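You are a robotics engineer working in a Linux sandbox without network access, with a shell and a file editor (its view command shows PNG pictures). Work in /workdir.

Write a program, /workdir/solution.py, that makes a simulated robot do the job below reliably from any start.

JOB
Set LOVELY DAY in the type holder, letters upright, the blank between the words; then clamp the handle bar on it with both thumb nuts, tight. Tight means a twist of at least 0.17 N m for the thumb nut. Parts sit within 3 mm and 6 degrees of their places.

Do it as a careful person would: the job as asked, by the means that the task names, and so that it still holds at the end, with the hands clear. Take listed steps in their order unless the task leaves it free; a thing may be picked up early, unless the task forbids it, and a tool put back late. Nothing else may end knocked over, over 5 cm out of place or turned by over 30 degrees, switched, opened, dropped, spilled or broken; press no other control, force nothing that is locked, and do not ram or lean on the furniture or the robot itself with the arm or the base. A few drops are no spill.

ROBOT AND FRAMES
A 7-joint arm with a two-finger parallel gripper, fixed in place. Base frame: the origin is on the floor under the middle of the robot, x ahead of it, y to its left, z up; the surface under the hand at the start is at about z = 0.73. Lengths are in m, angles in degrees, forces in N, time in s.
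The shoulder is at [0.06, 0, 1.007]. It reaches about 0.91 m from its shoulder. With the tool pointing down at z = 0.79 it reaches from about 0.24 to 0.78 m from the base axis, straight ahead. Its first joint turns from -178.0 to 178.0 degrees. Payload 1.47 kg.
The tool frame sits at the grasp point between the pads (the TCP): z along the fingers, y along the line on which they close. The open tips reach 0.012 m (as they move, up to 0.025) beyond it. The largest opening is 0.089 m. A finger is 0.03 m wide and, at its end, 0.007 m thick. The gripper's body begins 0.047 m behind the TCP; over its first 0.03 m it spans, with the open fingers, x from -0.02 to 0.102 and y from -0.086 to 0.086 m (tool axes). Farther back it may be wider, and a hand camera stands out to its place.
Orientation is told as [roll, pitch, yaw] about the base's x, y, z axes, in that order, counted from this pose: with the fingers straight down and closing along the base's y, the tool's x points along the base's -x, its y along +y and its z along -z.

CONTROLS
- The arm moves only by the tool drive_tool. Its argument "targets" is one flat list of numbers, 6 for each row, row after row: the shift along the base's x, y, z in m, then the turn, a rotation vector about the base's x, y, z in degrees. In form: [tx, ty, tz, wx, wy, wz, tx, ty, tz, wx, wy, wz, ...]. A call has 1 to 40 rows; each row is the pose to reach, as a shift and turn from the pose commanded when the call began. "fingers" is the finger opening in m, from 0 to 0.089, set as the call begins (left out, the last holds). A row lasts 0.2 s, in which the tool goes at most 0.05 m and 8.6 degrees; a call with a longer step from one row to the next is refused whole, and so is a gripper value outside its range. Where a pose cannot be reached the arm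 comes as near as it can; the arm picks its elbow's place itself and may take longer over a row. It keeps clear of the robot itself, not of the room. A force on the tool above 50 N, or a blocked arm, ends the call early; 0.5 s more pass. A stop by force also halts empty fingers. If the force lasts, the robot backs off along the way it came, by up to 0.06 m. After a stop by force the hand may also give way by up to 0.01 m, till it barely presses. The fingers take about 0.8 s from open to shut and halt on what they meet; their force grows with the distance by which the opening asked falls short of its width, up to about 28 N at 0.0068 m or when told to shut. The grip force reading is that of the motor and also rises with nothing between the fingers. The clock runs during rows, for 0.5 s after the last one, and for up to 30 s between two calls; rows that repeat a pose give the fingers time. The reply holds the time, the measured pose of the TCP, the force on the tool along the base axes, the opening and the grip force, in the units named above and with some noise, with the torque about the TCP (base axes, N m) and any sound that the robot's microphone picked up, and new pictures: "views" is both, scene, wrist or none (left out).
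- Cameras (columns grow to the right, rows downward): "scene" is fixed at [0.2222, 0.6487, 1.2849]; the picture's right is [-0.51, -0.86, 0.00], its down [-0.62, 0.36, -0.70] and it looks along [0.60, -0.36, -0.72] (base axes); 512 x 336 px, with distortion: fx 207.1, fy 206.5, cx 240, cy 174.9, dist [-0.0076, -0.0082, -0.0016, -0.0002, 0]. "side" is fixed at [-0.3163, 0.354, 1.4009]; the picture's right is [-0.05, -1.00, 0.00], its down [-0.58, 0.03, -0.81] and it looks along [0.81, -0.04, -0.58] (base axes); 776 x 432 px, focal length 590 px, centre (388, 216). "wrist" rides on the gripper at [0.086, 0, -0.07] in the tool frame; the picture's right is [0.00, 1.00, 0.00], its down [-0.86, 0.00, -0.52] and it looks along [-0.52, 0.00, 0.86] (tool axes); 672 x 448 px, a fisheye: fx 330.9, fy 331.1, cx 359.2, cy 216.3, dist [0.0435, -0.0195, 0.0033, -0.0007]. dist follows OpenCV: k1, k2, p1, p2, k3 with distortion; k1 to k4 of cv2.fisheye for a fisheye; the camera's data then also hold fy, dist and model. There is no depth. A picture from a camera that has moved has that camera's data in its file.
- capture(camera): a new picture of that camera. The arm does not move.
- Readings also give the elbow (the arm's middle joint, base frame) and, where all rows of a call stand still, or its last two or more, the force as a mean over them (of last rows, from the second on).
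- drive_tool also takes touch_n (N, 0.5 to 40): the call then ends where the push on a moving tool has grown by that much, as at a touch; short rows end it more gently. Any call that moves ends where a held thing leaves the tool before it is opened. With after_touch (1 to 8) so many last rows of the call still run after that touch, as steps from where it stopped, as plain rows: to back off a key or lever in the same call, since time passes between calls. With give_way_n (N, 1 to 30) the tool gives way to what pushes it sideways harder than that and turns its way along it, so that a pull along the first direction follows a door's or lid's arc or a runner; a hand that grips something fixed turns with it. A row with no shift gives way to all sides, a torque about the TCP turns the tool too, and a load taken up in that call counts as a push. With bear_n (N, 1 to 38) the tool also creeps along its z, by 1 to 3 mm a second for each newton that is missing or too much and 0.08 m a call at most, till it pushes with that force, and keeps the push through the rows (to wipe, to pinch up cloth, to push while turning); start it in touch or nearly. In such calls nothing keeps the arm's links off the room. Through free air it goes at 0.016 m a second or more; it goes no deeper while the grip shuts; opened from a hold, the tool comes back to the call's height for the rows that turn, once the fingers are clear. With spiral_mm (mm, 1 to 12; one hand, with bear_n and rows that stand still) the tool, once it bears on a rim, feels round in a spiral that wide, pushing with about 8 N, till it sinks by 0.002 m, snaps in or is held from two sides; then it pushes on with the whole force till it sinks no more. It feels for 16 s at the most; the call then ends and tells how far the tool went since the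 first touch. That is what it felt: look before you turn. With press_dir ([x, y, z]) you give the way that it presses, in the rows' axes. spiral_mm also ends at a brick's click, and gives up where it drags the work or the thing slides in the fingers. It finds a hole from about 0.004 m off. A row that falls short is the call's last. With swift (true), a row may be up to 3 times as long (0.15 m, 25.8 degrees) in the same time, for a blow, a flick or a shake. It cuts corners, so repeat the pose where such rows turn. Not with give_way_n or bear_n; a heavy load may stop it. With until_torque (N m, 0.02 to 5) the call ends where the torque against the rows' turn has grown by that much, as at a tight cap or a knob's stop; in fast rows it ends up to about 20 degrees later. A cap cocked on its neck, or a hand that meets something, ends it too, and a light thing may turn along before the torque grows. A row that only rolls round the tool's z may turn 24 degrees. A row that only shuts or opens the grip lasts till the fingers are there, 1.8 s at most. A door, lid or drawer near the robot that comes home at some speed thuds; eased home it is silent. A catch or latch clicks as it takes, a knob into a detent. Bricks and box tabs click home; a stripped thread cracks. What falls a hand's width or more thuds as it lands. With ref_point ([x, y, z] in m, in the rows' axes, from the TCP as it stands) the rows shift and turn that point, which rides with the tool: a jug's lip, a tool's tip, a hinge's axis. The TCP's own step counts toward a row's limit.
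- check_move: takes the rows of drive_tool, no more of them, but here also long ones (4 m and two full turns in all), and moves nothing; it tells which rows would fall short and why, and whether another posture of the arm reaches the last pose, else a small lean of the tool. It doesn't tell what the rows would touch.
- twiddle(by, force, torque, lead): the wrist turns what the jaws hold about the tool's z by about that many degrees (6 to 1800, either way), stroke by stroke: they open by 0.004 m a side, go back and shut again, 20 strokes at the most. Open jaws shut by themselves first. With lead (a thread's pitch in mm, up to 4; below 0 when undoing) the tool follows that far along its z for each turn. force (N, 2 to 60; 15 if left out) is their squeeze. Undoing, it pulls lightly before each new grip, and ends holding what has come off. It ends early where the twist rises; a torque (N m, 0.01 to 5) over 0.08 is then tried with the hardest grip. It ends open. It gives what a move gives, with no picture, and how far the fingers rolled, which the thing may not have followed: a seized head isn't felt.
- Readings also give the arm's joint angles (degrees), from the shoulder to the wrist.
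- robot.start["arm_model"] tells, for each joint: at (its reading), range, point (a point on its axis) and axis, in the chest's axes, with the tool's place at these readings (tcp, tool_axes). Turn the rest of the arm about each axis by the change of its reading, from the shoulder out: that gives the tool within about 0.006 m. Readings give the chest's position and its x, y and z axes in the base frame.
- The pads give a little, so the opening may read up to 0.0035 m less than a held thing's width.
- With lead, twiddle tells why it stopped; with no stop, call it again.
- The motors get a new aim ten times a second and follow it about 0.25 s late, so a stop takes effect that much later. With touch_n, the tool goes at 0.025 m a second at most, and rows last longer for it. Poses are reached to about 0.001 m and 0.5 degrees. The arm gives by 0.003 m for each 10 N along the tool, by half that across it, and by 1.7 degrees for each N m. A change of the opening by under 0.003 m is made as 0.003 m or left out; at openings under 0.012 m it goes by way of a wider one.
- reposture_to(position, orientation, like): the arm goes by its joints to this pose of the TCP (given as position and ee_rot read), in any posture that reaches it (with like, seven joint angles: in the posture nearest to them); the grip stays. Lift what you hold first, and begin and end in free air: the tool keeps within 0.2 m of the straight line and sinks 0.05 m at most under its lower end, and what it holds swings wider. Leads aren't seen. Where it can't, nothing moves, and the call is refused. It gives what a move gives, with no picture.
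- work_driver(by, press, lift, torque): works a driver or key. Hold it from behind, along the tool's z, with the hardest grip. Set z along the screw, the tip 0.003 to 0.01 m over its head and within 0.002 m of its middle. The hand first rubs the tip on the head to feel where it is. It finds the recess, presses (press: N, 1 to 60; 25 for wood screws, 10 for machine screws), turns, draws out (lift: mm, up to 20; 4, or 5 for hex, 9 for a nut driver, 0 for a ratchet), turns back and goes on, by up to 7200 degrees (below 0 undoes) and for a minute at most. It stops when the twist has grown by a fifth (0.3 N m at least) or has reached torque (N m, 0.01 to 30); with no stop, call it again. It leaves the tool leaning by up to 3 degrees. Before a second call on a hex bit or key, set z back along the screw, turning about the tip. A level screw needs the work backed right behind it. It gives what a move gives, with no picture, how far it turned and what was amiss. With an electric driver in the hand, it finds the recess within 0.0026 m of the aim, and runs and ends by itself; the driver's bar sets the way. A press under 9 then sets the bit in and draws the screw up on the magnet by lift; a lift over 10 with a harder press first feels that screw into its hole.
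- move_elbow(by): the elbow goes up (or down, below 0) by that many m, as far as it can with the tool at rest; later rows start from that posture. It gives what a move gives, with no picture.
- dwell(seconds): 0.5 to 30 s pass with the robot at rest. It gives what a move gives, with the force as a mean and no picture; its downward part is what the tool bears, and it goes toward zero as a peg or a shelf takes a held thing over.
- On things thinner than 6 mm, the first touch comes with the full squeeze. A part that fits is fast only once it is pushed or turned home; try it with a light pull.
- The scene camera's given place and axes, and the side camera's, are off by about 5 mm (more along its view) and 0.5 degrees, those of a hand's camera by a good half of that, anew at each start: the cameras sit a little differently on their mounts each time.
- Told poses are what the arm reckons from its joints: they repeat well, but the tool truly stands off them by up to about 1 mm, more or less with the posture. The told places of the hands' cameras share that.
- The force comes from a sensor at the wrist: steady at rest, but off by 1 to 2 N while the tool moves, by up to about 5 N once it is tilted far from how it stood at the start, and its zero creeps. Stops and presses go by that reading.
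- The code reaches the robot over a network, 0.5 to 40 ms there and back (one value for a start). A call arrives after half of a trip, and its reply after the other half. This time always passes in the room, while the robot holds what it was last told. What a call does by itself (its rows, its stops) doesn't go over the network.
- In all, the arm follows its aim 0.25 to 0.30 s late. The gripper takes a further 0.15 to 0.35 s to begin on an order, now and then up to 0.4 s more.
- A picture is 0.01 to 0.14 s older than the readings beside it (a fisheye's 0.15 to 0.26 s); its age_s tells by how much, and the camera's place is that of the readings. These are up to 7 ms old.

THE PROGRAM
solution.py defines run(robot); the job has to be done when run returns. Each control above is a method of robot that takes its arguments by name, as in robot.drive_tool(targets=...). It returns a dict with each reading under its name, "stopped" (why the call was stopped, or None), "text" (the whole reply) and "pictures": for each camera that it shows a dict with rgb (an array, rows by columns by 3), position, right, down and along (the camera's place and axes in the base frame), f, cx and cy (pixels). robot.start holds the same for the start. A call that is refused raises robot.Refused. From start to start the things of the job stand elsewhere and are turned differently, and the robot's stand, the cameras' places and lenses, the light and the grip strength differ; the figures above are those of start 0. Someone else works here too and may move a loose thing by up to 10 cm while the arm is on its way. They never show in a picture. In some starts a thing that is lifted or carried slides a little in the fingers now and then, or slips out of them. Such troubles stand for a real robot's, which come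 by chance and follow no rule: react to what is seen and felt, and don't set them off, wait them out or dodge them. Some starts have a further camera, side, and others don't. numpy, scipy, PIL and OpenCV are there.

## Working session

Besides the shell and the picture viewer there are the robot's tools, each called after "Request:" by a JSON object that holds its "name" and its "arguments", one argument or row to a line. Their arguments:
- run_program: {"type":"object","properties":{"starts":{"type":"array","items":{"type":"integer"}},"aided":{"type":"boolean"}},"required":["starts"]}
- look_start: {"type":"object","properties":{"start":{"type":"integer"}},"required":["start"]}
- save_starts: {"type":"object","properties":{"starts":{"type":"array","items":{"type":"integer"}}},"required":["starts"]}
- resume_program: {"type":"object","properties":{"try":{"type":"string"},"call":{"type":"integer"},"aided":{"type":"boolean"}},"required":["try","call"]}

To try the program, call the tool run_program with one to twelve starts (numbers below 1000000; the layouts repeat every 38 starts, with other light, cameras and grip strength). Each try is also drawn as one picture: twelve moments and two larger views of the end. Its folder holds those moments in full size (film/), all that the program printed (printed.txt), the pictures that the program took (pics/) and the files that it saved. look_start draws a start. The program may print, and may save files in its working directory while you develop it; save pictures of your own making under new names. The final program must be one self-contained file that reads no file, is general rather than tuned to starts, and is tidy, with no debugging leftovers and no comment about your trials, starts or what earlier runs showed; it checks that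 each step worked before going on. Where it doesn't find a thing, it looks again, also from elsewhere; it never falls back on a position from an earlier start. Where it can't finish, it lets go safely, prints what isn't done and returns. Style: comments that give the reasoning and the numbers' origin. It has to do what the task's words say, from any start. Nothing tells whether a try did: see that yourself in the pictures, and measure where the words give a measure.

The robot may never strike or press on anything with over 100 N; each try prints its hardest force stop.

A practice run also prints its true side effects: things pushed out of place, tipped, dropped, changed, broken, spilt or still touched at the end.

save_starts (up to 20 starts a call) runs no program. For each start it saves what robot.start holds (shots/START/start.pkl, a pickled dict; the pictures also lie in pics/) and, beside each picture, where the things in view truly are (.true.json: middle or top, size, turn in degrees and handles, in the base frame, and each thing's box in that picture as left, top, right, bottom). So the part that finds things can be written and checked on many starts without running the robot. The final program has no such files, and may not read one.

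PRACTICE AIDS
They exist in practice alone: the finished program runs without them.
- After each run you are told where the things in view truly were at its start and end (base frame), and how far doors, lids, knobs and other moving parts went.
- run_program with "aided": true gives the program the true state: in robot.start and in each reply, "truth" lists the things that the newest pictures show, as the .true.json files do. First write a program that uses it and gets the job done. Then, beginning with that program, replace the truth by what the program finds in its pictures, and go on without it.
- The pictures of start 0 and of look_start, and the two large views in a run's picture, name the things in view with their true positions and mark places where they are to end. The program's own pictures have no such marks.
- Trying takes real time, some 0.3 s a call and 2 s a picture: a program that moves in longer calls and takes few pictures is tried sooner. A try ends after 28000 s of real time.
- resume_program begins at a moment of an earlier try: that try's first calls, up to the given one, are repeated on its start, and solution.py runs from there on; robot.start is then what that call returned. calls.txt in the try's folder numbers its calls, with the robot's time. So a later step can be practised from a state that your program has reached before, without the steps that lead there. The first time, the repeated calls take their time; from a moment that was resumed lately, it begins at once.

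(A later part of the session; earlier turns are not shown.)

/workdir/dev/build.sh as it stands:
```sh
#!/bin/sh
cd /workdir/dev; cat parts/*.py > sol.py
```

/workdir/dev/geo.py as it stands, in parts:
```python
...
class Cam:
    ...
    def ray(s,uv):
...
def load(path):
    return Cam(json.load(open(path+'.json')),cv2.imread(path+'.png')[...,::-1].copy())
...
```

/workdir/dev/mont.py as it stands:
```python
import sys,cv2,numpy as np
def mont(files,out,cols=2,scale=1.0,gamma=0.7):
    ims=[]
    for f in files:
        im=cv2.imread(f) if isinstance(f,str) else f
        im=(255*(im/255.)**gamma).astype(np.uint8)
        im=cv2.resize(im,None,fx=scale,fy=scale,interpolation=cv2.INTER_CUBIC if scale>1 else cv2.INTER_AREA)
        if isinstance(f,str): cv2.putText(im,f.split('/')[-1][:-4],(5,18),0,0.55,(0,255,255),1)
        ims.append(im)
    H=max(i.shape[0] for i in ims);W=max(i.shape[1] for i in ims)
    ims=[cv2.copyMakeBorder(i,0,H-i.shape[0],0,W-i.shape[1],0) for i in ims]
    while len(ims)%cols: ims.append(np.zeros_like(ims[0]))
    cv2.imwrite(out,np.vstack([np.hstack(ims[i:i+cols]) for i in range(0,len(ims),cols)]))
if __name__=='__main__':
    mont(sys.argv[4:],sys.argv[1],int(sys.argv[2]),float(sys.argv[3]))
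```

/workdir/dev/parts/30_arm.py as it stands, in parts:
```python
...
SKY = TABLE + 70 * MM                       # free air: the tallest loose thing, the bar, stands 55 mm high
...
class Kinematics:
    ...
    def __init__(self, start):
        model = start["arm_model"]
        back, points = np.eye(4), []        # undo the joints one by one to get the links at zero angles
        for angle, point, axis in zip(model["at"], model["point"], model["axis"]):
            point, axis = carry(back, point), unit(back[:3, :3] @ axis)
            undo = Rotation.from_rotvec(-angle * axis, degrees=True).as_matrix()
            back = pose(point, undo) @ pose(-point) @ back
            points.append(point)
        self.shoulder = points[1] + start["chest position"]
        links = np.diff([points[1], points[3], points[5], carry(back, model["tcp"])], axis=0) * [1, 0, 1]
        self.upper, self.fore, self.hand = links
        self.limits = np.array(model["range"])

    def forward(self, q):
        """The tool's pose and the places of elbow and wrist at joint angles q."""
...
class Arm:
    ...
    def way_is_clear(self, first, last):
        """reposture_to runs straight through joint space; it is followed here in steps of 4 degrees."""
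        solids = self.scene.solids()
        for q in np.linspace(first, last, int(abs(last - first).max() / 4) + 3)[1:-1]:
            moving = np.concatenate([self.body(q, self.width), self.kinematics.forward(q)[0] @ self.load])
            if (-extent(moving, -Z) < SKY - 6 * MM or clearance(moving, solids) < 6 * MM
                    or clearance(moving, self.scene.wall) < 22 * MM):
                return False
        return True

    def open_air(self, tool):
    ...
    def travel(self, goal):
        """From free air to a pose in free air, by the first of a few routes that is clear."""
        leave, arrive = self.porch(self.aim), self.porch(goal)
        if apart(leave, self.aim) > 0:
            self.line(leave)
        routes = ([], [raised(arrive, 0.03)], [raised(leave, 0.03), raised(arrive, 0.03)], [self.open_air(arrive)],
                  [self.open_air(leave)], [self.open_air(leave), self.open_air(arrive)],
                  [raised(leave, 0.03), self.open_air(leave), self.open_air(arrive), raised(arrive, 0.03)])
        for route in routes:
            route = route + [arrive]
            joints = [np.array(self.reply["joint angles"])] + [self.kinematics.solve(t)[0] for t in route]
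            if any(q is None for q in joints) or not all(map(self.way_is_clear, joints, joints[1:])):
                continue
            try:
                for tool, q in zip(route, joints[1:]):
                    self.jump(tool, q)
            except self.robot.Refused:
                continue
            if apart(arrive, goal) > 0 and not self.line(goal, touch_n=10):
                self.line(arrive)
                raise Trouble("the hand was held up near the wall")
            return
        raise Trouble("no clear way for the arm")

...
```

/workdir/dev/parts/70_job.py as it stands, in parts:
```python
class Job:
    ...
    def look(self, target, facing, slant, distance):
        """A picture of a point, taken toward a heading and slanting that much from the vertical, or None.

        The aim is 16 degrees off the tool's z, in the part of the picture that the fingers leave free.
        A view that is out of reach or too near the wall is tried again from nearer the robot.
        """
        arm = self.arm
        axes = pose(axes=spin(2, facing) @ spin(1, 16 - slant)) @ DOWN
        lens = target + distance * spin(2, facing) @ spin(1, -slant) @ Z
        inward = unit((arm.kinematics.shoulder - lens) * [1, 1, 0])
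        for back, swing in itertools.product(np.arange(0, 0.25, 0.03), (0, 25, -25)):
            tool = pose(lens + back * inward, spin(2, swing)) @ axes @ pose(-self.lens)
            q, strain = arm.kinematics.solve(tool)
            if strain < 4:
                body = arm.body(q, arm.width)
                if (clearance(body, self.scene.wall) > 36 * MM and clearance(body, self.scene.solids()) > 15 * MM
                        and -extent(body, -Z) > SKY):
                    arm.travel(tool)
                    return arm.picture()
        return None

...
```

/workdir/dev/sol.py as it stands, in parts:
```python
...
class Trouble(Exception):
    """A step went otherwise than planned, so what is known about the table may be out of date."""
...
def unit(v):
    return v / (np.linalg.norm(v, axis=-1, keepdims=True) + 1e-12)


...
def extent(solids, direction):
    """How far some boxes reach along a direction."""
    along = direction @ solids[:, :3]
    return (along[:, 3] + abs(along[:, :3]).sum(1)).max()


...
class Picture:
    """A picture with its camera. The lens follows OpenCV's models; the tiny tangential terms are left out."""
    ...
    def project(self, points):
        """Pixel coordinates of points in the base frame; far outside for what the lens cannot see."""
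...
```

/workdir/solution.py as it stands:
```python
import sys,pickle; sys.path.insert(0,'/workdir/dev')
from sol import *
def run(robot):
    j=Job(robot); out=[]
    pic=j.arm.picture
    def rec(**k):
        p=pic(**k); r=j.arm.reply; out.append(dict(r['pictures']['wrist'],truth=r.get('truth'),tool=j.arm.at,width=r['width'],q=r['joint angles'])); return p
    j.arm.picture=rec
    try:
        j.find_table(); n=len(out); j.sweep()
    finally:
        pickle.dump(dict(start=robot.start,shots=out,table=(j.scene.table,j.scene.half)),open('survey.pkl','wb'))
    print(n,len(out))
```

Request:
{"name": "run_program", "arguments": {
  "starts": [42,43,44,45,46,47,48,49,50,51,52,53],
  "aided": true
}}

```text
start 42: the program crashed; ended at 7 s after 12 calls; force stops 0; side effects: none; picture: runs/018_start42/film.png
truly, at the start (base frame, m): type holder middle [0.384, 0.346, 0.756], turned 5.0 degrees; letter block middle [0.126, 0.396, 0.747], turned 89.0 degrees; letter block middle [0.122, 0.625, 0.747], turned -96.0 degrees; letter block middle [0.265, 0.442, 0.747], turned 27.0 degrees; blank block middle [0.175, 0.489, 0.745], turned -84.0 degrees; letter block middle [0.204, 0.449, 0.747], turned 100.0 degrees; letter block middle [0.216, 0.527, 0.747], turned 152.0 degrees; letter block middle [0.163, 0.302, 0.747], turned 53.0 degrees; letter block middle [-0.077, 0.588, 0.747], turned -176.0 degrees; letter block middle [0.207, 0.642, 0.747], turned 163.0 degrees; letter block middle [0.132, 0.466, 0.747], turned 169.0 degrees; handle bar middle [0.267, 0.575, 0.757], turned 177.0 degrees; thumb nut middle [0.317, 0.463, 0.738], turned -106.0 degrees; thumb nut middle [0.487, 0.542, 0.738], turned 69.0 degrees; nut block middle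 [0.438, 0.465, 0.741], turned 0.0 degrees
truly, at the end (base frame, m): type holder middle [0.384, 0.346, 0.756], turned 5.0 degrees; letter block middle [0.126, 0.396, 0.747], turned 89.0 degrees; letter block middle [0.122, 0.625, 0.747], turned -96.0 degrees; letter block middle [0.265, 0.442, 0.747], turned 27.0 degrees; blank block middle [0.175, 0.489, 0.745], turned -84.0 degrees; letter block middle [0.204, 0.449, 0.747], turned 100.0 degrees; letter block middle [0.216, 0.527, 0.747], turned 152.0 degrees; letter block middle [0.163, 0.302, 0.747], turned 53.0 degrees; letter block middle [-0.077, 0.588, 0.747], turned -176.0 degrees; letter block middle [0.207, 0.642, 0.747], turned 163.0 degrees; letter block middle [0.132, 0.466, 0.747], turned 169.0 degrees; handle bar middle [0.267, 0.575, 0.757], turned 177.0 degrees; thumb nut middle [0.317, 0.463, 0.738], turned -106.0 degrees; thumb nut middle [0.487, 0.542, 0.738], turned 69.0 degrees; nut block middle [0.438, 0.465, 0.741], turned 0.0 degrees
Traceback (most recent call last):
  File "solution.py", line 10, in run
    j.find_table(); n=len(out); j.sweep()
    ~~~~~~~~~~~~^^
  File "/workdir/dev/sol.py", line 400, in find_table
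    more = [self.look(spin(2, ahead + side) @ [0.5, 0, TABLE], ahead + 180, 5, 0.38) for side in (25, -25)]
            ~~~~~~~~~^^^^^^^^^^^^^^^^^^^^^^^^^^^^^^^^^^^^^^^^^^^^^^^^^^^^^^^^^^^^^^^
  File "/workdir/dev/sol.py", line 391, in look
    arm.travel(tool)
    ~~~~~~~~~~^^^^^^
  File "/workdir/dev/sol.py", line 315, in travel
    raise Trouble("no clear way for the arm")
sol.Trouble: no clear way for the arm

start 43: the program ran to its end; ended at 53 s after 32 calls; force stops 0; side effects: none; picture: runs/018_start43/film.png
truly, at the start (base frame, m): type holder middle [0.555, 0.334, 0.756], turned -44.0 degrees; letter block middle [0.404, 0.293, 0.747], turned 63.0 degrees; letter block middle [0.549, 0.552, 0.747], turned -111.0 degrees; letter block middle [0.548, 0.434, 0.747], turned -79.0 degrees; blank block middle [0.224, 0.572, 0.745], turned -45.0 degrees; letter block middle [0.479, 0.634, 0.747], turned -63.0 degrees; letter block middle [0.501, 0.303, 0.747], turned 50.0 degrees; letter block middle [0.561, 0.234, 0.747], turned 91.0 degrees; letter block middle [0.242, 0.443, 0.747], turned 67.0 degrees; letter block middle [0.279, 0.555, 0.747], turned -48.0 degrees; letter block middle [0.458, 0.234, 0.747], turned 16.0 degrees; handle bar middle [0.654, 0.405, 0.757], turned -44.0 degrees; thumb nut middle [0.779, 0.1, 0.738], turned 129.0 degrees; thumb nut middle [0.723, 0.416, 0.738], turned -35.0 degrees; nut block middle [0.709, 0.161, 0.741], turned -45.0 degrees
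truly, at the end (base frame, m): type holder middle [0.555, 0.334, 0.756], turned -44.0 degrees; letter block middle [0.404, 0.293, 0.747], turned 63.0 degrees; letter block middle [0.549, 0.552, 0.747], turned -111.0 degrees; letter block middle [0.548, 0.434, 0.747], turned -79.0 degrees; blank block middle [0.224, 0.572, 0.745], turned -45.0 degrees; letter block middle [0.479, 0.634, 0.747], turned -63.0 degrees; letter block middle [0.501, 0.303, 0.747], turned 50.0 degrees; letter block middle [0.561, 0.234, 0.747], turned 91.0 degrees; letter block middle [0.242, 0.443, 0.747], turned 67.0 degrees; letter block middle [0.279, 0.555, 0.747], turned -48.0 degrees; letter block middle [0.458, 0.234, 0.747], turned 16.0 degrees; handle bar middle [0.654, 0.405, 0.757], turned -44.0 degrees; thumb nut middle [0.779, 0.1, 0.738], turned 129.0 degrees; thumb nut middle [0.723, 0.416, 0.738], turned -35.0 degrees; type rest middle [0.373, 0.497, 0.739], turned -45.0 degrees
truly, parts that move: light switch rocker turns from -7 (shut) to 7 (open) degrees: 7 at the start, 7 to 7 on the way, 7 at the end
2 16

start 44: the program ran to its end; ended at 54 s after 32 calls; force stops 0; side effects: none; picture: runs/018_start44/film.png
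truly, at the start (base frame, m): type holder middle [0.513, 0.209, 0.756], turned -46.0 degrees; letter block middle [0.156, 0.392, 0.747], turned -173.0 degrees; letter block middle [0.443, 0.182, 0.747], turned -106.0 degrees; letter block middle [0.475, 0.332, 0.747], turned -52.0 degrees; blank block middle [0.385, 0.341, 0.745], turned -149.0 degrees; letter block middle [0.226, 0.255, 0.747], turned -140.0 degrees; letter block middle [0.624, 0.187, 0.747], turned -158.0 degrees; letter block middle [0.464, 0.05, 0.747], turned 48.0 degrees; letter block middle [0.35, 0.214, 0.747], turned 161.0 degrees; letter block middle [0.5, 0.447, 0.747], turned 164.0 degrees; letter block middle [0.096, 0.398, 0.747], turned -95.0 degrees; handle bar middle [0.544, 0.334, 0.757], turned -42.0 degrees; thumb nut middle [0.614, 0.376, 0.738], turned 157.0 degrees; thumb nut middle [0.513, 0.092, 0.738], turned 122.0 degrees; nut block middle [0.638, 0.09, 0.741], turned -45.0 degrees
truly, at the end (base frame, m): type holder middle [0.513, 0.209, 0.756], turned -46.0 degrees; letter block middle [0.156, 0.392, 0.747], turned -173.0 degrees; letter block middle [0.443, 0.182, 0.747], turned -106.0 degrees; letter block middle [0.475, 0.332, 0.747], turned -52.0 degrees; blank block middle [0.385, 0.341, 0.745], turned -149.0 degrees; letter block middle [0.226, 0.255, 0.747], turned -140.0 degrees; letter block middle [0.624, 0.187, 0.747], turned -158.0 degrees; letter block middle [0.464, 0.05, 0.747], turned 48.0 degrees; letter block middle [0.35, 0.214, 0.747], turned 161.0 degrees; letter block middle [0.5, 0.447, 0.747], turned 164.0 degrees; letter block middle [0.096, 0.398, 0.747], turned -95.0 degrees; handle bar middle [0.544, 0.334, 0.757], turned -42.0 degrees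; thumb nut middle [0.614, 0.376, 0.738], turned 157.0 degrees; thumb nut middle [0.513, 0.092, 0.738], turned 122.0 degrees; type rest middle [0.302, 0.426, 0.739], turned -45.0 degrees; tall trunk card middle [-0.195, 0.678, 0.843], turned -45.0 degrees
2 16

start 45: the program ran to its end; ended at 54 s after 32 calls; force stops 0; side effects: none; picture: runs/018_start45/film.png
truly, at the start (base frame, m): type holder middle [0.386, -0.116, 0.756], turned -42.0 degrees; letter block middle [0.297, 0.206, 0.74], turned 89.0 degrees; letter block middle [0.366, 0.032, 0.747], turned -78.0 degrees; letter block middle [0.34, 0.299, 0.747], turned -158.0 degrees; blank block middle [0.322, 0.043, 0.745], turned -116.0 degrees; letter block middle [0.314, 0.14, 0.747], turned -78.0 degrees; letter block middle [0.35, 0.202, 0.738], turned 159.0 degrees; letter block middle [0.644, 0.199, 0.747], turned 120.0 degrees; letter block middle [0.64, 0.123, 0.747], turned -135.0 degrees; letter block middle [0.585, 0.046, 0.747], turned -171.0 degrees; letter block middle [0.388, 0.329, 0.747], turned 160.0 degrees; handle bar middle [0.63, -0.165, 0.757], turned 95.0 degrees; thumb nut middle [0.373, -0.392, 0.738], turned 166.0 degrees; thumb nut middle [0.344, -0.262, 0.738], turned -102.0 degrees; type rest middle [0.465, 0.138, 0.739], turned -90.0 degrees; nut block middle [0.465, -0.337, 0.741], turned -90.0 degrees
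truly, at the end (base frame, m): type holder middle [0.386, -0.116, 0.756], turned -42.0 degrees; letter block middle [0.297, 0.206, 0.74], turned 89.0 degrees; letter block middle [0.366, 0.032, 0.747], turned -78.0 degrees; letter block middle [0.34, 0.299, 0.747], turned -158.0 degrees; blank block middle [0.322, 0.043, 0.745], turned -116.0 degrees; letter block middle [0.314, 0.14, 0.747], turned -78.0 degrees; letter block middle [0.35, 0.202, 0.738], turned 159.0 degrees; letter block middle [0.644, 0.199, 0.747], turned 120.0 degrees; letter block middle [0.64, 0.123, 0.747], turned -135.0 degrees; letter block middle [0.585, 0.046, 0.747], turned -171.0 degrees; letter block middle [0.388, 0.329, 0.747], turned 160.0 degrees; handle bar middle [0.63, -0.165, 0.757], turned 95.0 degrees; thumb nut middle [0.373, -0.392, 0.738], turned 166.0 degrees; thumb nut middle [0.344, -0.262, 0.738], turned -102.0 degrees; type rest middle [0.465, 0.138, 0.739], turned -90.0 degrees; tall trunk card middle [0.292, 0.668, 0.843], turned -90.0 degrees
2 16

start 46: the program ran to its end; ended at 53 s after 32 calls; force stops 0; side effects: none; picture: runs/018_start46/film.png
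truly, at the start (base frame, m): type holder middle [0.238, 0.374, 0.756], turned 133.0 degrees; letter block middle [0.516, 0.22, 0.747], turned -178.0 degrees; letter block middle [0.329, 0.672, 0.747], turned -158.0 degrees; letter block middle [0.447, 0.142, 0.747], turned -156.0 degrees; blank block middle [0.212, 0.576, 0.745], turned -1.0 degrees; letter block middle [0.416, 0.363, 0.747], turned 87.0 degrees; letter block middle [0.17, 0.555, 0.747], turned 49.0 degrees; letter block middle [0.442, 0.309, 0.747], turned -118.0 degrees; letter block middle [0.42, 0.187, 0.747], turned 81.0 degrees; letter block middle [0.437, 0.459, 0.747], turned 178.0 degrees; letter block middle [0.552, 0.507, 0.747], turned -110.0 degrees; handle bar middle [0.593, 0.391, 0.757], turned -42.0 degrees; thumb nut middle [0.537, 0.069, 0.738], turned 9.0 degrees; thumb nut middle [0.61, 0.455, 0.738], turned -106.0 degrees; nut block middle [0.638, 0.161, 0.741], turned -45.0 degrees
truly, at the end (base frame, m): type holder middle [0.238, 0.374, 0.756], turned 133.0 degrees; letter block middle [0.516, 0.22, 0.747], turned -178.0 degrees; letter block middle [0.329, 0.672, 0.747], turned -158.0 degrees; letter block middle [0.447, 0.142, 0.747], turned -156.0 degrees; blank block middle [0.212, 0.576, 0.745], turned -1.0 degrees; letter block middle [0.416, 0.363, 0.747], turned 87.0 degrees; letter block middle [0.17, 0.555, 0.747], turned 49.0 degrees; letter block middle [0.442, 0.309, 0.747], turned -118.0 degrees; letter block middle [0.42, 0.187, 0.747], turned 81.0 degrees; letter block middle [0.437, 0.459, 0.747], turned 178.0 degrees; letter block middle [0.552, 0.507, 0.747], turned -110.0 degrees; handle bar middle [0.593, 0.391, 0.757], turned -42.0 degrees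; thumb nut middle [0.537, 0.069, 0.738], turned 9.0 degrees; thumb nut middle [0.61, 0.455, 0.738], turned -106.0 degrees; type rest middle [0.302, 0.497, 0.739], turned -45.0 degrees; tall trunk card middle [-0.195, 0.749, 0.843], turned -45.0 degrees
2 16

start 47: the program ran to its end; ended at 50 s after 32 calls; force stops 0; side effects: none; picture: runs/018_start47/film.png
truly, at the start (base frame, m): type holder middle [0.374, 0.36, 0.756], turned 45.0 degrees; letter block middle [0.421, 0.576, 0.747], turned 25.0 degrees; letter block middle [0.254, 0.32, 0.747], turned 166.0 degrees; letter block middle [0.533, 0.52, 0.747], turned -4.0 degrees; blank block middle [0.191, 0.408, 0.745], turned -92.0 degrees; letter block middle [0.512, 0.453, 0.747], turned 176.0 degrees; letter block middle [0.501, 0.299, 0.747], turned -42.0 degrees; letter block middle [0.393, 0.617, 0.747], turned -41.0 degrees; letter block middle [0.132, 0.572, 0.747], turned 118.0 degrees; letter block middle [0.555, 0.294, 0.747], turned 177.0 degrees; letter block middle [0.28, 0.361, 0.747], turned 162.0 degrees; handle bar middle [0.655, 0.309, 0.757], turned -41.0 degrees; thumb nut middle [0.532, 0.127, 0.75], turned -70.0 degrees; thumb nut middle [0.559, 0.228, 0.738], turned -71.0 degrees; type rest middle [0.267, 0.532, 0.739], turned -45.0 degrees
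truly, at the end (base frame, m): type holder middle [0.374, 0.36, 0.756], turned 45.0 degrees; letter block middle [0.421, 0.576, 0.747], turned 25.0 degrees; letter block middle [0.254, 0.32, 0.747], turned 166.0 degrees; letter block middle [0.533, 0.52, 0.747], turned -4.0 degrees; blank block middle [0.191, 0.408, 0.745], turned -92.0 degrees; letter block middle [0.512, 0.453, 0.747], turned 176.0 degrees; letter block middle [0.501, 0.299, 0.747], turned -42.0 degrees; letter block middle [0.393, 0.617, 0.747], turned -41.0 degrees; letter block middle [0.132, 0.572, 0.747], turned 118.0 degrees; letter block middle [0.555, 0.294, 0.747], turned 177.0 degrees; letter block middle [0.28, 0.361, 0.747], turned 162.0 degrees; handle bar middle [0.655, 0.309, 0.757], turned -41.0 degrees; thumb nut middle [0.532, 0.127, 0.75], turned -70.0 degrees; thumb nut middle [0.559, 0.228, 0.738], turned -71.0 degrees; type rest middle [0.267, 0.532, 0.739], turned -45.0 degrees; tall trunk card middle [-0.23, 0.784, 0.843], turned -45.0 degrees
truly, parts that move: light switch rocker turns from -7 (shut) to 7 (open) degrees: 7 at the start, 7 to 7 on the way, 7 at the end
2 16

start 48: the program ran to its end; ended at 46 s after 32 calls; force stops 0; side effects: none; picture: runs/018_start48/film.png
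truly, at the start (base frame, m): type holder middle [0.487, 0.305, 0.756], turned -94.0 degrees; letter block middle [0.212, 0.622, 0.747], turned -135.0 degrees; letter block middle [0.282, 0.4, 0.747], turned 122.0 degrees; letter block middle [0.178, 0.463, 0.747], turned -74.0 degrees; blank block middle [0.424, 0.647, 0.745], turned -61.0 degrees; letter block middle [0.242, 0.415, 0.747], turned 160.0 degrees; letter block middle [0.229, 0.583, 0.747], turned -106.0 degrees; letter block middle [0.289, 0.353, 0.747], turned 147.0 degrees; letter block middle [0.642, 0.483, 0.747], turned -25.0 degrees; letter block middle [0.471, 0.62, 0.747], turned 88.0 degrees; letter block middle [0.582, 0.496, 0.747], turned -131.0 degrees; handle bar middle [0.673, 0.351, 0.757], turned 134.0 degrees; thumb nut middle [0.582, 0.129, 0.738], turned -1.0 degrees; thumb nut middle [0.676, 0.214, 0.742], turned -164.0 degrees; type rest middle [0.338, 0.532, 0.739], turned -45.0 degrees
truly, at the end (base frame, m): type holder middle [0.487, 0.305, 0.756], turned -94.0 degrees; letter block middle [0.212, 0.622, 0.747], turned -135.0 degrees; letter block middle [0.282, 0.4, 0.747], turned 122.0 degrees; letter block middle [0.178, 0.463, 0.747], turned -74.0 degrees; blank block middle [0.424, 0.647, 0.745], turned -61.0 degrees; letter block middle [0.242, 0.415, 0.747], turned 160.0 degrees; letter block middle [0.229, 0.583, 0.747], turned -106.0 degrees; letter block middle [0.289, 0.353, 0.747], turned 147.0 degrees; letter block middle [0.642, 0.483, 0.747], turned -25.0 degrees; letter block middle [0.471, 0.62, 0.747], turned 88.0 degrees; letter block middle [0.582, 0.496, 0.747], turned -131.0 degrees; handle bar middle [0.673, 0.351, 0.757], turned 134.0 degrees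; thumb nut middle [0.582, 0.129, 0.738], turned -1.0 degrees; thumb nut middle [0.676, 0.214, 0.742], turned -164.0 degrees; type rest middle [0.338, 0.532, 0.739], turned -45.0 degrees; tall trunk card middle [-0.16, 0.784, 0.843], turned -45.0 degrees
2 16

start 49: the program ran to its end; ended at 56 s after 32 calls; force stops 0; side effects: none; picture: runs/018_start49/film.png
truly, at the start (base frame, m): type holder middle [0.469, 0.233, 0.756], turned -49.0 degrees; letter block middle [0.437, 0.365, 0.747], turned 85.0 degrees; letter block middle [0.165, 0.337, 0.747], turned -22.0 degrees; letter block middle [0.491, 0.298, 0.747], turned 126.0 degrees; blank block middle [0.288, 0.265, 0.745], turned 152.0 degrees; letter block middle [0.376, 0.549, 0.747], turned -89.0 degrees; letter block middle [0.404, 0.177, 0.747], turned 171.0 degrees; letter block middle [0.337, 0.272, 0.747], turned 137.0 degrees; letter block middle [0.418, 0.526, 0.747], turned 40.0 degrees; letter block middle [0.467, 0.516, 0.747], turned 37.0 degrees; letter block middle [0.532, 0.28, 0.747], turned 40.0 degrees; handle bar middle [0.576, 0.374, 0.757], turned -24.0 degrees; thumb nut middle [0.561, 0.0, 0.738], turned 146.0 degrees; thumb nut middle [0.67, 0.063, 0.738], turned 130.0 degrees; type rest middle [0.302, 0.426, 0.739], turned -45.0 degrees; nut block middle [0.699, 0.117, 0.741], turned -69.0 degrees
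truly, at the end (base frame, m): type holder middle [0.469, 0.233, 0.756], turned -49.0 degrees; letter block middle [0.437, 0.365, 0.747], turned 85.0 degrees; letter block middle [0.165, 0.337, 0.747], turned -22.0 degrees; letter block middle [0.491, 0.298, 0.747], turned 126.0 degrees; blank block middle [0.288, 0.265, 0.745], turned 152.0 degrees; letter block middle [0.376, 0.549, 0.747], turned -89.0 degrees; letter block middle [0.404, 0.177, 0.747], turned 171.0 degrees; letter block middle [0.337, 0.272, 0.747], turned 137.0 degrees; letter block middle [0.418, 0.526, 0.747], turned 40.0 degrees; letter block middle [0.467, 0.516, 0.747], turned 37.0 degrees; letter block middle [0.532, 0.28, 0.747], turned 40.0 degrees; handle bar middle [0.576, 0.374, 0.757], turned -24.0 degrees; thumb nut middle [0.561, 0.0, 0.738], turned 146.0 degrees; thumb nut middle [0.67, 0.063, 0.738], turned 130.0 degrees; type rest middle [0.302, 0.426, 0.739], turned -45.0 degrees; tall trunk card middle [-0.195, 0.678, 0.843], turned -45.0 degrees
truly, parts that move: light switch rocker turns from -7 (shut) to 7 (open) degrees: 7 at the start, 7 to 7 on the way, 7 at the end
2 16

start 50: the program ran to its end; ended at 50 s after 32 calls; force stops 0; side effects: none; picture: runs/018_start50/film.png
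truly, at the start (base frame, m): type holder middle [0.473, 0.344, 0.756], turned 132.0 degrees; letter block middle [0.561, 0.401, 0.747], turned 138.0 degrees; letter block middle [0.493, 0.212, 0.747], turned 63.0 degrees; letter block middle [0.208, 0.571, 0.747], turned 33.0 degrees; blank block middle [0.436, 0.535, 0.745], turned 166.0 degrees; letter block middle [0.629, 0.389, 0.747], turned -62.0 degrees; letter block middle [0.526, 0.451, 0.747], turned -132.0 degrees; letter block middle [0.344, 0.632, 0.747], turned -118.0 degrees; letter block middle [0.14, 0.472, 0.747], turned 75.0 degrees; letter block middle [0.373, 0.287, 0.747], turned 43.0 degrees; letter block middle [0.607, 0.43, 0.747], turned 29.0 degrees; handle bar middle [0.741, 0.218, 0.757], turned 141.0 degrees; thumb nut middle [0.447, 0.151, 0.738], turned 35.0 degrees; thumb nut middle [0.597, 0.083, 0.738], turned 31.0 degrees; nut block middle [0.638, 0.161, 0.741], turned -45.0 degrees
truly, at the end (base frame, m): type holder middle [0.473, 0.344, 0.756], turned 132.0 degrees; letter block middle [0.561, 0.401, 0.747], turned 138.0 degrees; letter block middle [0.493, 0.212, 0.747], turned 63.0 degrees; letter block middle [0.208, 0.571, 0.747], turned 33.0 degrees; blank block middle [0.436, 0.535, 0.745], turned 166.0 degrees; letter block middle [0.629, 0.389, 0.747], turned -62.0 degrees; letter block middle [0.526, 0.451, 0.747], turned -132.0 degrees; letter block middle [0.344, 0.632, 0.747], turned -118.0 degrees; letter block middle [0.14, 0.472, 0.747], turned 75.0 degrees; letter block middle [0.373, 0.287, 0.747], turned 43.0 degrees; letter block middle [0.607, 0.43, 0.747], turned 29.0 degrees; handle bar middle [0.741, 0.218, 0.757], turned 141.0 degrees; thumb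 nut middle [0.447, 0.151, 0.738], turned 35.0 degrees; thumb nut middle [0.597, 0.083, 0.738], turned 31.0 degrees; type rest middle [0.302, 0.497, 0.739], turned -45.0 degrees; tall trunk card middle [-0.195, 0.749, 0.843], turned -45.0 degrees
truly, parts that move: light switch rocker turns from -7 (shut) to 7 (open) degrees: 7 at the start, 7 to 7 on the way, 7 at the end
2 16

start 51: the program ran to its end; ended at 54 s after 32 calls; force stops 0; side effects: none; picture: runs/018_start51/film.png
truly, at the start (base frame, m): type holder middle [0.553, 0.316, 0.756], turned -45.0 degrees; letter block middle [0.409, 0.233, 0.747], turned -16.0 degrees; letter block middle [0.277, 0.651, 0.747], turned -129.0 degrees; letter block middle [0.268, 0.392, 0.747], turned -77.0 degrees; blank block middle [0.194, 0.479, 0.745], turned -174.0 degrees; letter block middle [0.481, 0.162, 0.747], turned -157.0 degrees; letter block middle [0.489, 0.212, 0.747], turned 176.0 degrees; letter block middle [0.568, 0.126, 0.747], turned -120.0 degrees; letter block middle [0.32, 0.602, 0.74], turned -154.0 degrees; letter block middle [0.456, 0.324, 0.747], turned 9.0 degrees; letter block middle [0.244, 0.436, 0.747], turned 89.0 degrees; handle bar middle [0.552, 0.523, 0.757], turned -56.0 degrees; thumb nut middle [0.784, 0.289, 0.738], turned 120.0 degrees; thumb nut middle [0.514, 0.267, 0.738], turned 29.0 degrees; type rest middle [0.373, 0.497, 0.739], turned -45.0 degrees
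truly, at the end (base frame, m): type holder middle [0.553, 0.316, 0.756], turned -45.0 degrees; letter block middle [0.409, 0.233, 0.747], turned -16.0 degrees; letter block middle [0.277, 0.651, 0.747], turned -129.0 degrees; letter block middle [0.268, 0.392, 0.747], turned -77.0 degrees; blank block middle [0.194, 0.479, 0.745], turned -174.0 degrees; letter block middle [0.481, 0.162, 0.747], turned -157.0 degrees; letter block middle [0.489, 0.212, 0.747], turned 176.0 degrees; letter block middle [0.568, 0.126, 0.747], turned -120.0 degrees; letter block middle [0.32, 0.602, 0.74], turned -154.0 degrees; letter block middle [0.456, 0.324, 0.747], turned 9.0 degrees; letter block middle [0.244, 0.436, 0.747], turned 89.0 degrees; handle bar middle [0.552, 0.523, 0.757], turned -56.0 degrees; thumb nut middle [0.784, 0.289, 0.738], turned 120.0 degrees; thumb nut middle [0.514, 0.267, 0.738], turned 29.0 degrees; type rest middle [0.373, 0.497, 0.739], turned -45.0 degrees; tall trunk card middle [-0.124, 0.749, 0.843], turned -45.0 degrees
truly, parts that move: light switch rocker turns from -7 (shut) to 7 (open) degrees: 7 at the start, 7 to 7 on the way, 7 at the end
2 16

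start 52: the program ran to its end; ended at 51 s after 32 calls; force stops 0; side effects: none; picture: runs/018_start52/film.png
truly, at the start (base frame, m): type holder middle [0.622, 0.233, 0.756], turned -51.0 degrees; letter block middle [0.444, 0.186, 0.747], turned -21.0 degrees; letter block middle [0.387, 0.229, 0.747], turned -113.0 degrees; letter block middle [0.377, 0.549, 0.747], turned -45.0 degrees; blank block middle [0.483, 0.219, 0.745], turned -95.0 degrees; letter block middle [0.497, 0.471, 0.738], turned 81.0 degrees; letter block middle [0.312, 0.446, 0.747], turned 14.0 degrees; letter block middle [0.414, 0.604, 0.747], turned 63.0 degrees; letter block middle [0.739, 0.205, 0.747], turned -143.0 degrees; letter block middle [0.606, 0.133, 0.747], turned 158.0 degrees; letter block middle [0.656, 0.438, 0.747], turned 68.0 degrees; handle bar middle [0.539, 0.475, 0.757], turned 129.0 degrees; thumb nut middle [0.469, 0.11, 0.738], turned 149.0 degrees; thumb nut middle [0.769, -0.014, 0.738], turned 110.0 degrees; nut block middle [0.744, 0.055, 0.741], turned -45.0 degrees; type rest middle [0.432, 0.369, 0.739], turned -44.0 degrees
truly, at the end (base frame, m): type holder middle [0.622, 0.233, 0.756], turned -51.0 degrees; letter block middle [0.444, 0.186, 0.747], turned -21.0 degrees; letter block middle [0.387, 0.229, 0.747], turned -113.0 degrees; letter block middle [0.377, 0.549, 0.747], turned -45.0 degrees; blank block middle [0.483, 0.219, 0.745], turned -95.0 degrees; letter block middle [0.497, 0.471, 0.738], turned 81.0 degrees; letter block middle [0.312, 0.446, 0.747], turned 14.0 degrees; letter block middle [0.414, 0.604, 0.747], turned 63.0 degrees; letter block middle [0.739, 0.205, 0.747], turned -143.0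 degrees; letter block middle [0.606, 0.133, 0.747], turned 158.0 degrees; letter block middle [0.656, 0.438, 0.747], turned 68.0 degrees; handle bar middle [0.539, 0.475, 0.757], turned 129.0 degrees; thumb nut middle [0.469, 0.11, 0.738], turned 149.0 degrees; thumb nut middle [0.769, -0.014, 0.738], turned 110.0 degrees; type rest middle [0.432, 0.369, 0.739], turned -44.0 degrees; tall trunk card middle [-0.089, 0.643, 0.843], turned -45.0 degrees
2 16

start 53: the program ran to its end; ended at 54 s after 33 calls; force stops 0; side effects: none; picture: runs/018_start53/film.png
truly, at the start (base frame, m): type holder middle [0.509, 0.248, 0.756], turned -45.0 degrees; letter block middle [0.205, 0.374, 0.747], turned 179.0 degrees; letter block middle [0.241, 0.413, 0.747], turned 170.0 degrees; letter block middle [0.396, 0.175, 0.747], turned 60.0 degrees; blank block middle [0.483, 0.442, 0.74], turned -136.0 degrees; letter block middle [0.274, 0.333, 0.747], turned -99.0 degrees; letter block middle [0.471, 0.412, 0.747], turned 178.0 degrees; letter block middle [0.578, 0.465, 0.747], turned -111.0 degrees; letter block middle [0.272, 0.587, 0.747], turned -9.0 degrees; letter block middle [0.694, 0.333, 0.747], turned -175.0 degrees; letter block middle [0.517, 0.353, 0.747], turned 96.0 degrees; handle bar middle [0.649, 0.3, 0.757], turned -47.0 degrees; thumb nut middle [0.53, 0.146, 0.738], turned 28.0 degrees; thumb nut middle [0.59, 0.063, 0.738], turned 84.0 degrees; type rest middle [0.339, 0.475, 0.739], turned -49.0 degrees; nut block middle [0.674, 0.126, 0.741], turned -45.0 degrees
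truly, at the end (base frame, m): type holder middle [0.509, 0.248, 0.756], turned -45.0 degrees; letter block middle [0.205, 0.374, 0.747], turned 179.0 degrees; letter block middle [0.241, 0.413, 0.747], turned 170.0 degrees; letter block middle [0.396, 0.175, 0.747], turned 60.0 degrees; blank block middle [0.483, 0.442, 0.74], turned -136.0 degrees; letter block middle [0.274, 0.333, 0.747], turned -99.0 degrees; letter block middle [0.471, 0.412, 0.747], turned 178.0 degrees; letter block middle [0.578, 0.465, 0.747], turned -111.0 degrees; letter block middle [0.272, 0.587, 0.747], turned -9.0 degrees; letter block middle [0.694, 0.333, 0.747], turned -175.0 degrees; letter block middle [0.517, 0.353, 0.747], turned 96.0 degrees; handle bar middle [0.649, 0.3, 0.757], turned -47.0 degrees; thumb nut middle [0.53, 0.146, 0.738], turned 28.0 degrees; thumb nut middle [0.59, 0.063, 0.738], turned 84.0 degrees; type rest middle [0.339, 0.475, 0.739], turned -49.0 degrees; tall trunk card middle [-0.16, 0.714, 0.843], turned -45.0 degrees
2 16
```

```bash
cd /workdir; python3 - <<'E'
s=open('solution.py').read()
s=s.replace("    j.arm.picture=rec\n","""    j.arm.picture=rec
    jump=j.arm.jump
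    def jj(t,q):
        try: jump(t,q)
        except robot.Refused as e: print('refused',j.arm.reply['joint angles'],q.round(),t[:3,3].round(3),e); raise
    j.arm.jump=jj
""")
open('solution.py','w').write(s)
E
```

```text
(no output)
```

Request:
{"name": "run_program", "arguments": {
  "starts": [42],
  "aided": true
}}

```text
start 42: the program crashed; ended at 7 s after 12 calls; force stops 0; side effects: none; picture: runs/019_start42/film.png
truly, at the start (base frame, m): type holder middle [0.384, 0.346, 0.756], turned 5.0 degrees; letter block middle [0.126, 0.396, 0.747], turned 89.0 degrees; letter block middle [0.122, 0.625, 0.747], turned -96.0 degrees; letter block middle [0.265, 0.442, 0.747], turned 27.0 degrees; blank block middle [0.175, 0.489, 0.745], turned -84.0 degrees; letter block middle [0.204, 0.449, 0.747], turned 100.0 degrees; letter block middle [0.216, 0.527, 0.747], turned 152.0 degrees; letter block middle [0.163, 0.302, 0.747], turned 53.0 degrees; letter block middle [-0.077, 0.588, 0.747], turned -176.0 degrees; letter block middle [0.207, 0.642, 0.747], turned 163.0 degrees; letter block middle [0.132, 0.466, 0.747], turned 169.0 degrees; handle bar middle [0.267, 0.575, 0.757], turned 177.0 degrees; thumb nut middle [0.317, 0.463, 0.738], turned -106.0 degrees; thumb nut middle [0.487, 0.542, 0.738], turned 69.0 degrees; nut block middle [0.438, 0.465, 0.741], turned 0.0 degrees
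truly, at the end (base frame, m): type holder middle [0.384, 0.346, 0.756], turned 5.0 degrees; letter block middle [0.126, 0.396, 0.747], turned 89.0 degrees; letter block middle [0.122, 0.625, 0.747], turned -96.0 degrees; letter block middle [0.265, 0.442, 0.747], turned 27.0 degrees; blank block middle [0.175, 0.489, 0.745], turned -84.0 degrees; letter block middle [0.204, 0.449, 0.747], turned 100.0 degrees; letter block middle [0.216, 0.527, 0.747], turned 152.0 degrees; letter block middle [0.163, 0.302, 0.747], turned 53.0 degrees; letter block middle [-0.077, 0.588, 0.747], turned -176.0 degrees; letter block middle [0.207, 0.642, 0.747], turned 163.0 degrees; letter block middle [0.132, 0.466, 0.747], turned 169.0 degrees; handle bar middle [0.267, 0.575, 0.757], turned 177.0 degrees; thumb nut middle [0.317, 0.463, 0.738], turned -106.0 degrees; thumb nut middle [0.487, 0.542, 0.738], turned 69.0 degrees; nut block middle [0.438, 0.465, 0.741], turned 0.0 degrees
refused [35.9, 1.2, 2.5, 101.8, 0.0, 77.0, -141.6] [128.  -4.  -2. 114.  -8.  61.  39.] [-0.211  0.415  1.024] it found no way there; nothing moved
refused [35.9, 1.2, 2.5, 101.8, 0.0, 77.0, -141.6] [129.  -4.  -3. 110.  -7.  65.  38.] [-0.211  0.415  1.054] it found no way there; nothing moved
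refused [35.7, 1.4, 2.7, 96.6, -0.1, 81.9, -141.5] [129.  -4.  -3. 110.  -7.  65.  38.] [-0.211  0.415  1.054] it found no way there; nothing moved
refused [35.7, 1.4, 2.7, 96.6, -0.1, 81.9, -141.5] [122. -11.   1. 135.   0.  56.  33.] [-0.159  0.335  0.93 ] it found no way there; nothing moved
refused [35.3, -10.9, 3.0, 135.0, 0.7, 55.6, -142.1] [128.  -4.  -2. 114.  -8.  61.  39.] [-0.211  0.415  1.024] it found no way there; nothing moved
refused [35.3, -10.9, 3.0, 135.0, 0.6, 55.7, -142.2] [122. -11.   1. 135.   0.  56.  33.] [-0.159  0.335  0.93 ] it found no way there; nothing moved
refused [39.4, -10.7, -0.9, 134.8, -0.5, 56.0, -141.2] [122. -11.   1. 135.   0.  56.  33.] [-0.159  0.335  0.93 ] it found no way there; nothing moved
Traceback (most recent call last):
  File "solution.py", line 15, in run
    j.find_table(); n=len(out); j.sweep()
    ~~~~~~~~~~~~^^
  File "/workdir/dev/sol.py", line 400, in find_table
    more = [self.look(spin(2, ahead + side) @ [0.5, 0, TABLE], ahead + 180, 5, 0.38) for side in (25, -25)]
            ~~~~~~~~~^^^^^^^^^^^^^^^^^^^^^^^^^^^^^^^^^^^^^^^^^^^^^^^^^^^^^^^^^^^^^^^
  File "/workdir/dev/sol.py", line 391, in look
    arm.travel(tool)
    ~~~~~~~~~~^^^^^^
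  File "/workdir/dev/sol.py", line 315, in travel
    raise Trouble("no clear way for the arm")
sol.Trouble: no clear way for the arm
```

```bash
cd /workdir; grep refused runs/019_start42/printed.txt | cut -c1-420 | head -4
```

```text
refused [35.9, 1.2, 2.5, 101.8, 0.0, 77.0, -141.6] [128.  -4.  -2. 114.  -8.  61.  39.] [-0.211  0.415  1.024] it found no way there; nothing moved
refused [35.9, 1.2, 2.5, 101.8, 0.0, 77.0, -141.6] [129.  -4.  -3. 110.  -7.  65.  38.] [-0.211  0.415  1.054] it found no way there; nothing moved
refused [35.7, 1.4, 2.7, 96.6, -0.1, 81.9, -141.5] [129.  -4.  -3. 110.  -7.  65.  38.] [-0.211  0.415  1.054] it found no way there; nothing moved
refused [35.7, 1.4, 2.7, 96.6, -0.1, 81.9, -141.5] [122. -11.   1. 135.   0.  56.  33.] [-0.159  0.335  0.93 ] it found no way there; nothing moved
```

```bash
cd /workdir; python3 - <<'E'
import sys,pickle; sys.path.insert(0,'/workdir/dev')
from sol import *
from mont import mont
np.set_printoptions(precision=2,suppress=True,linewidth=170)
P=[pickle.load(open(f'shots/{s}/start.pkl','rb'))['pictures'] for s in range(38)]
print(np.array([p['side']['position'] for p in P]).T)
ims=[]
for s in (2,3,22,35,14,29):
    p=Picture(P[s]['scene']); im=P[s]['scene']['rgb'][...,::-1].copy(); c=np.array(P[s]['side']['position'])
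    uv=p.project(np.array([[c[0],c[1],z] for z in np.arange(0,1.41,.05)]))
    for u in uv:
        if abs(u).max()<2000: cv2.circle(im,tuple(np.int32(u)),2,(0,255,255),-1)
    ims.append(im)
mont(ims,'pics/a.png',3,.9)
E
```

```text
[[-0.32  0.02  0.98 -0.07  0.78  0.6   1.16  0.44  0.71 -0.09  0.05  1.15 -0.15  0.77  0.74  0.01  0.91  0.96  0.02  0.3   0.17  0.79  0.24  0.41 -0.07 -0.16 -0.04
  -0.3   0.37  0.37 -0.27  0.55  0.83 -0.24 -0.18  0.98  1.12  0.37]
 [ 0.35  0.59 -0.04 -0.72  0.33 -0.42 -0.38  0.71 -0.2   0.78  0.91 -0.51  0.83 -0.17 -0.96  0.89 -0.22 -0.28  0.67 -0.41  0.43 -0.12 -0.46 -0.39 -0.62  1.06  0.74
   0.63 -0.91 -0.17  0.58 -0.35 -0.45  0.5   0.86  0.04 -0.46 -0.8 ]
 [ 1.4   1.52  1.58  1.37  1.53  1.36  1.51  1.37  1.48  1.5   1.49  1.5   1.36  1.55  1.97  1.36  1.79  1.36  1.58  1.5   1.58  1.45  1.44  1.42  1.38  1.76  1.39
   1.41  1.77  1.62  1.79  1.46  1.81  1.45  1.35  1.5   1.8   1.37]]
```

View /workdir/pics/a.png

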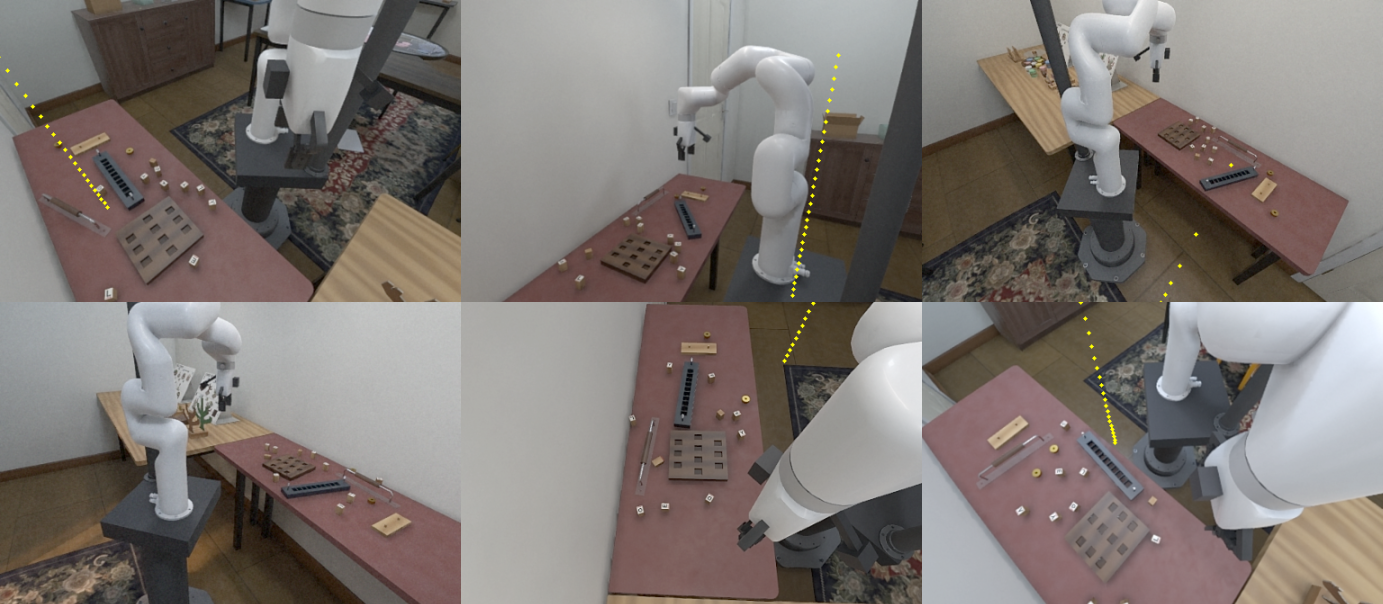

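```bash
cd /workdir; python3 - <<'E'
import sys,pickle; sys.path.insert(0,'/workdir/dev')
from geo import *
from mont import mont
np.set_printoptions(precision=3,suppress=True,linewidth=170)
P=[pickle.load(open(f'shots/{s}/start.pkl','rb'))['pictures'] for s in range(38)]
A=[];b=[]
for s,uv in ((22,(131,0)),(22,(170,122)),(35,(169,176)),(35,(150,70)),(3,(477,167)),(3,(443,322)),(2,(440,10)),(2,(395,90))):
    c=Cam(P[s]['scene']); d=c.ray(np.array(uv,float)); n=np.array([-d[1],d[0]]);n/=np.linalg.norm(n); A.append(n); b.append(n@c.p[:2])
x=np.linalg.lstsq(np.array(A),np.array(b),rcond=None)[0]; print(x,np.array(A)@x-b)
ims=[P[s]['side']['rgb'][...,::-1].copy() for s in (4,2,6,8,14,36)]
mont(ims,'pics/a.png',3,.6)
E
```

```text
[-0.101  0.152] [ 0.002  0.019 -0.001 -0.018 -0.006  0.008  0.005 -0.003]
```

View /workdir/pics/a.png

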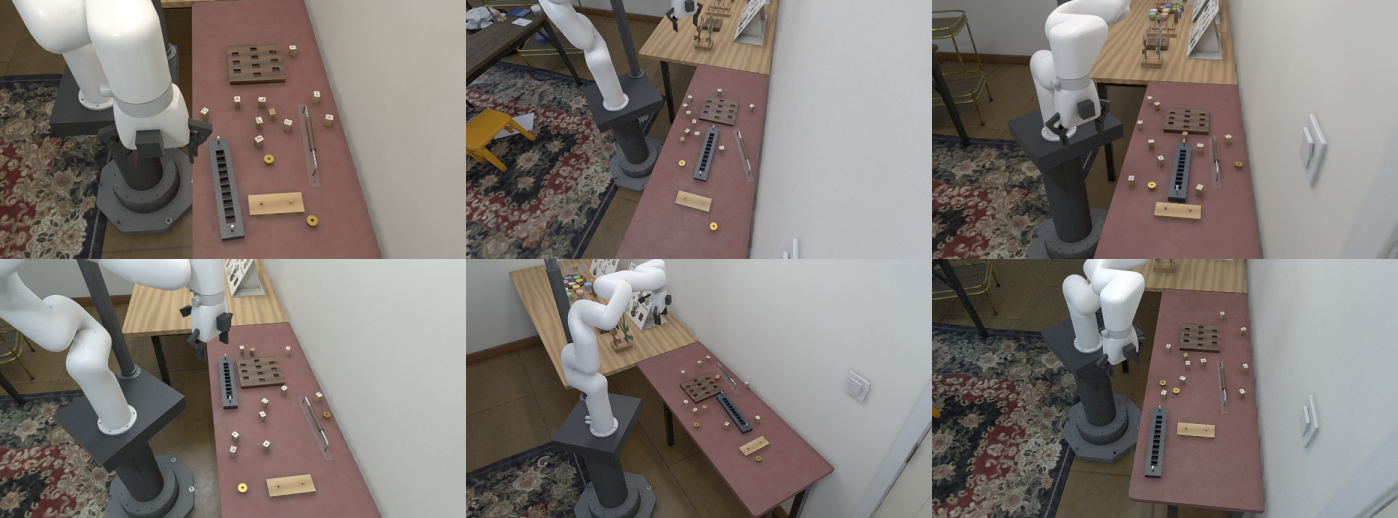

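```bash
cd /workdir/dev; python3 - <<'E'
s=open('parts/30_arm.py').read()
s=s.replace("""        self.limits = np.array(model["range"])
""","""        self.limits = np.array(model["range"])
        self.limits[0] = -112, 112          # a mast on a rear corner of the stand is in the way beyond that
""")
s=s.replace('''"""From free air to a pose in free air, by the first of a few routes that is clear."""''','''"""From free air to a pose in free air, by the first clear one of a few routes. False if none is."""''')
s=s.replace("""            return
        raise Trouble("no clear way for the arm")""","""            return True
        return False""")
open('parts/30_arm.py','w').write(s)
s=open('parts/70_job.py').read()
s=s.replace("""                        and -extent(body, -Z) > SKY):
                    arm.travel(tool)
""","""                        and -extent(body, -Z) > SKY and arm.travel(tool)):
""")
s=s.replace("inward = unit((arm.kinematics.shoulder - lens) * [1, 1, 0])","inward = unit((arm.kinematics.shoulder + 0.25 * self.scene.table[:3, 1] - lens) * [1, 1, 0])")
open('parts/70_job.py','w').write(s)
E
./build.sh
```

```text
(no output)
```

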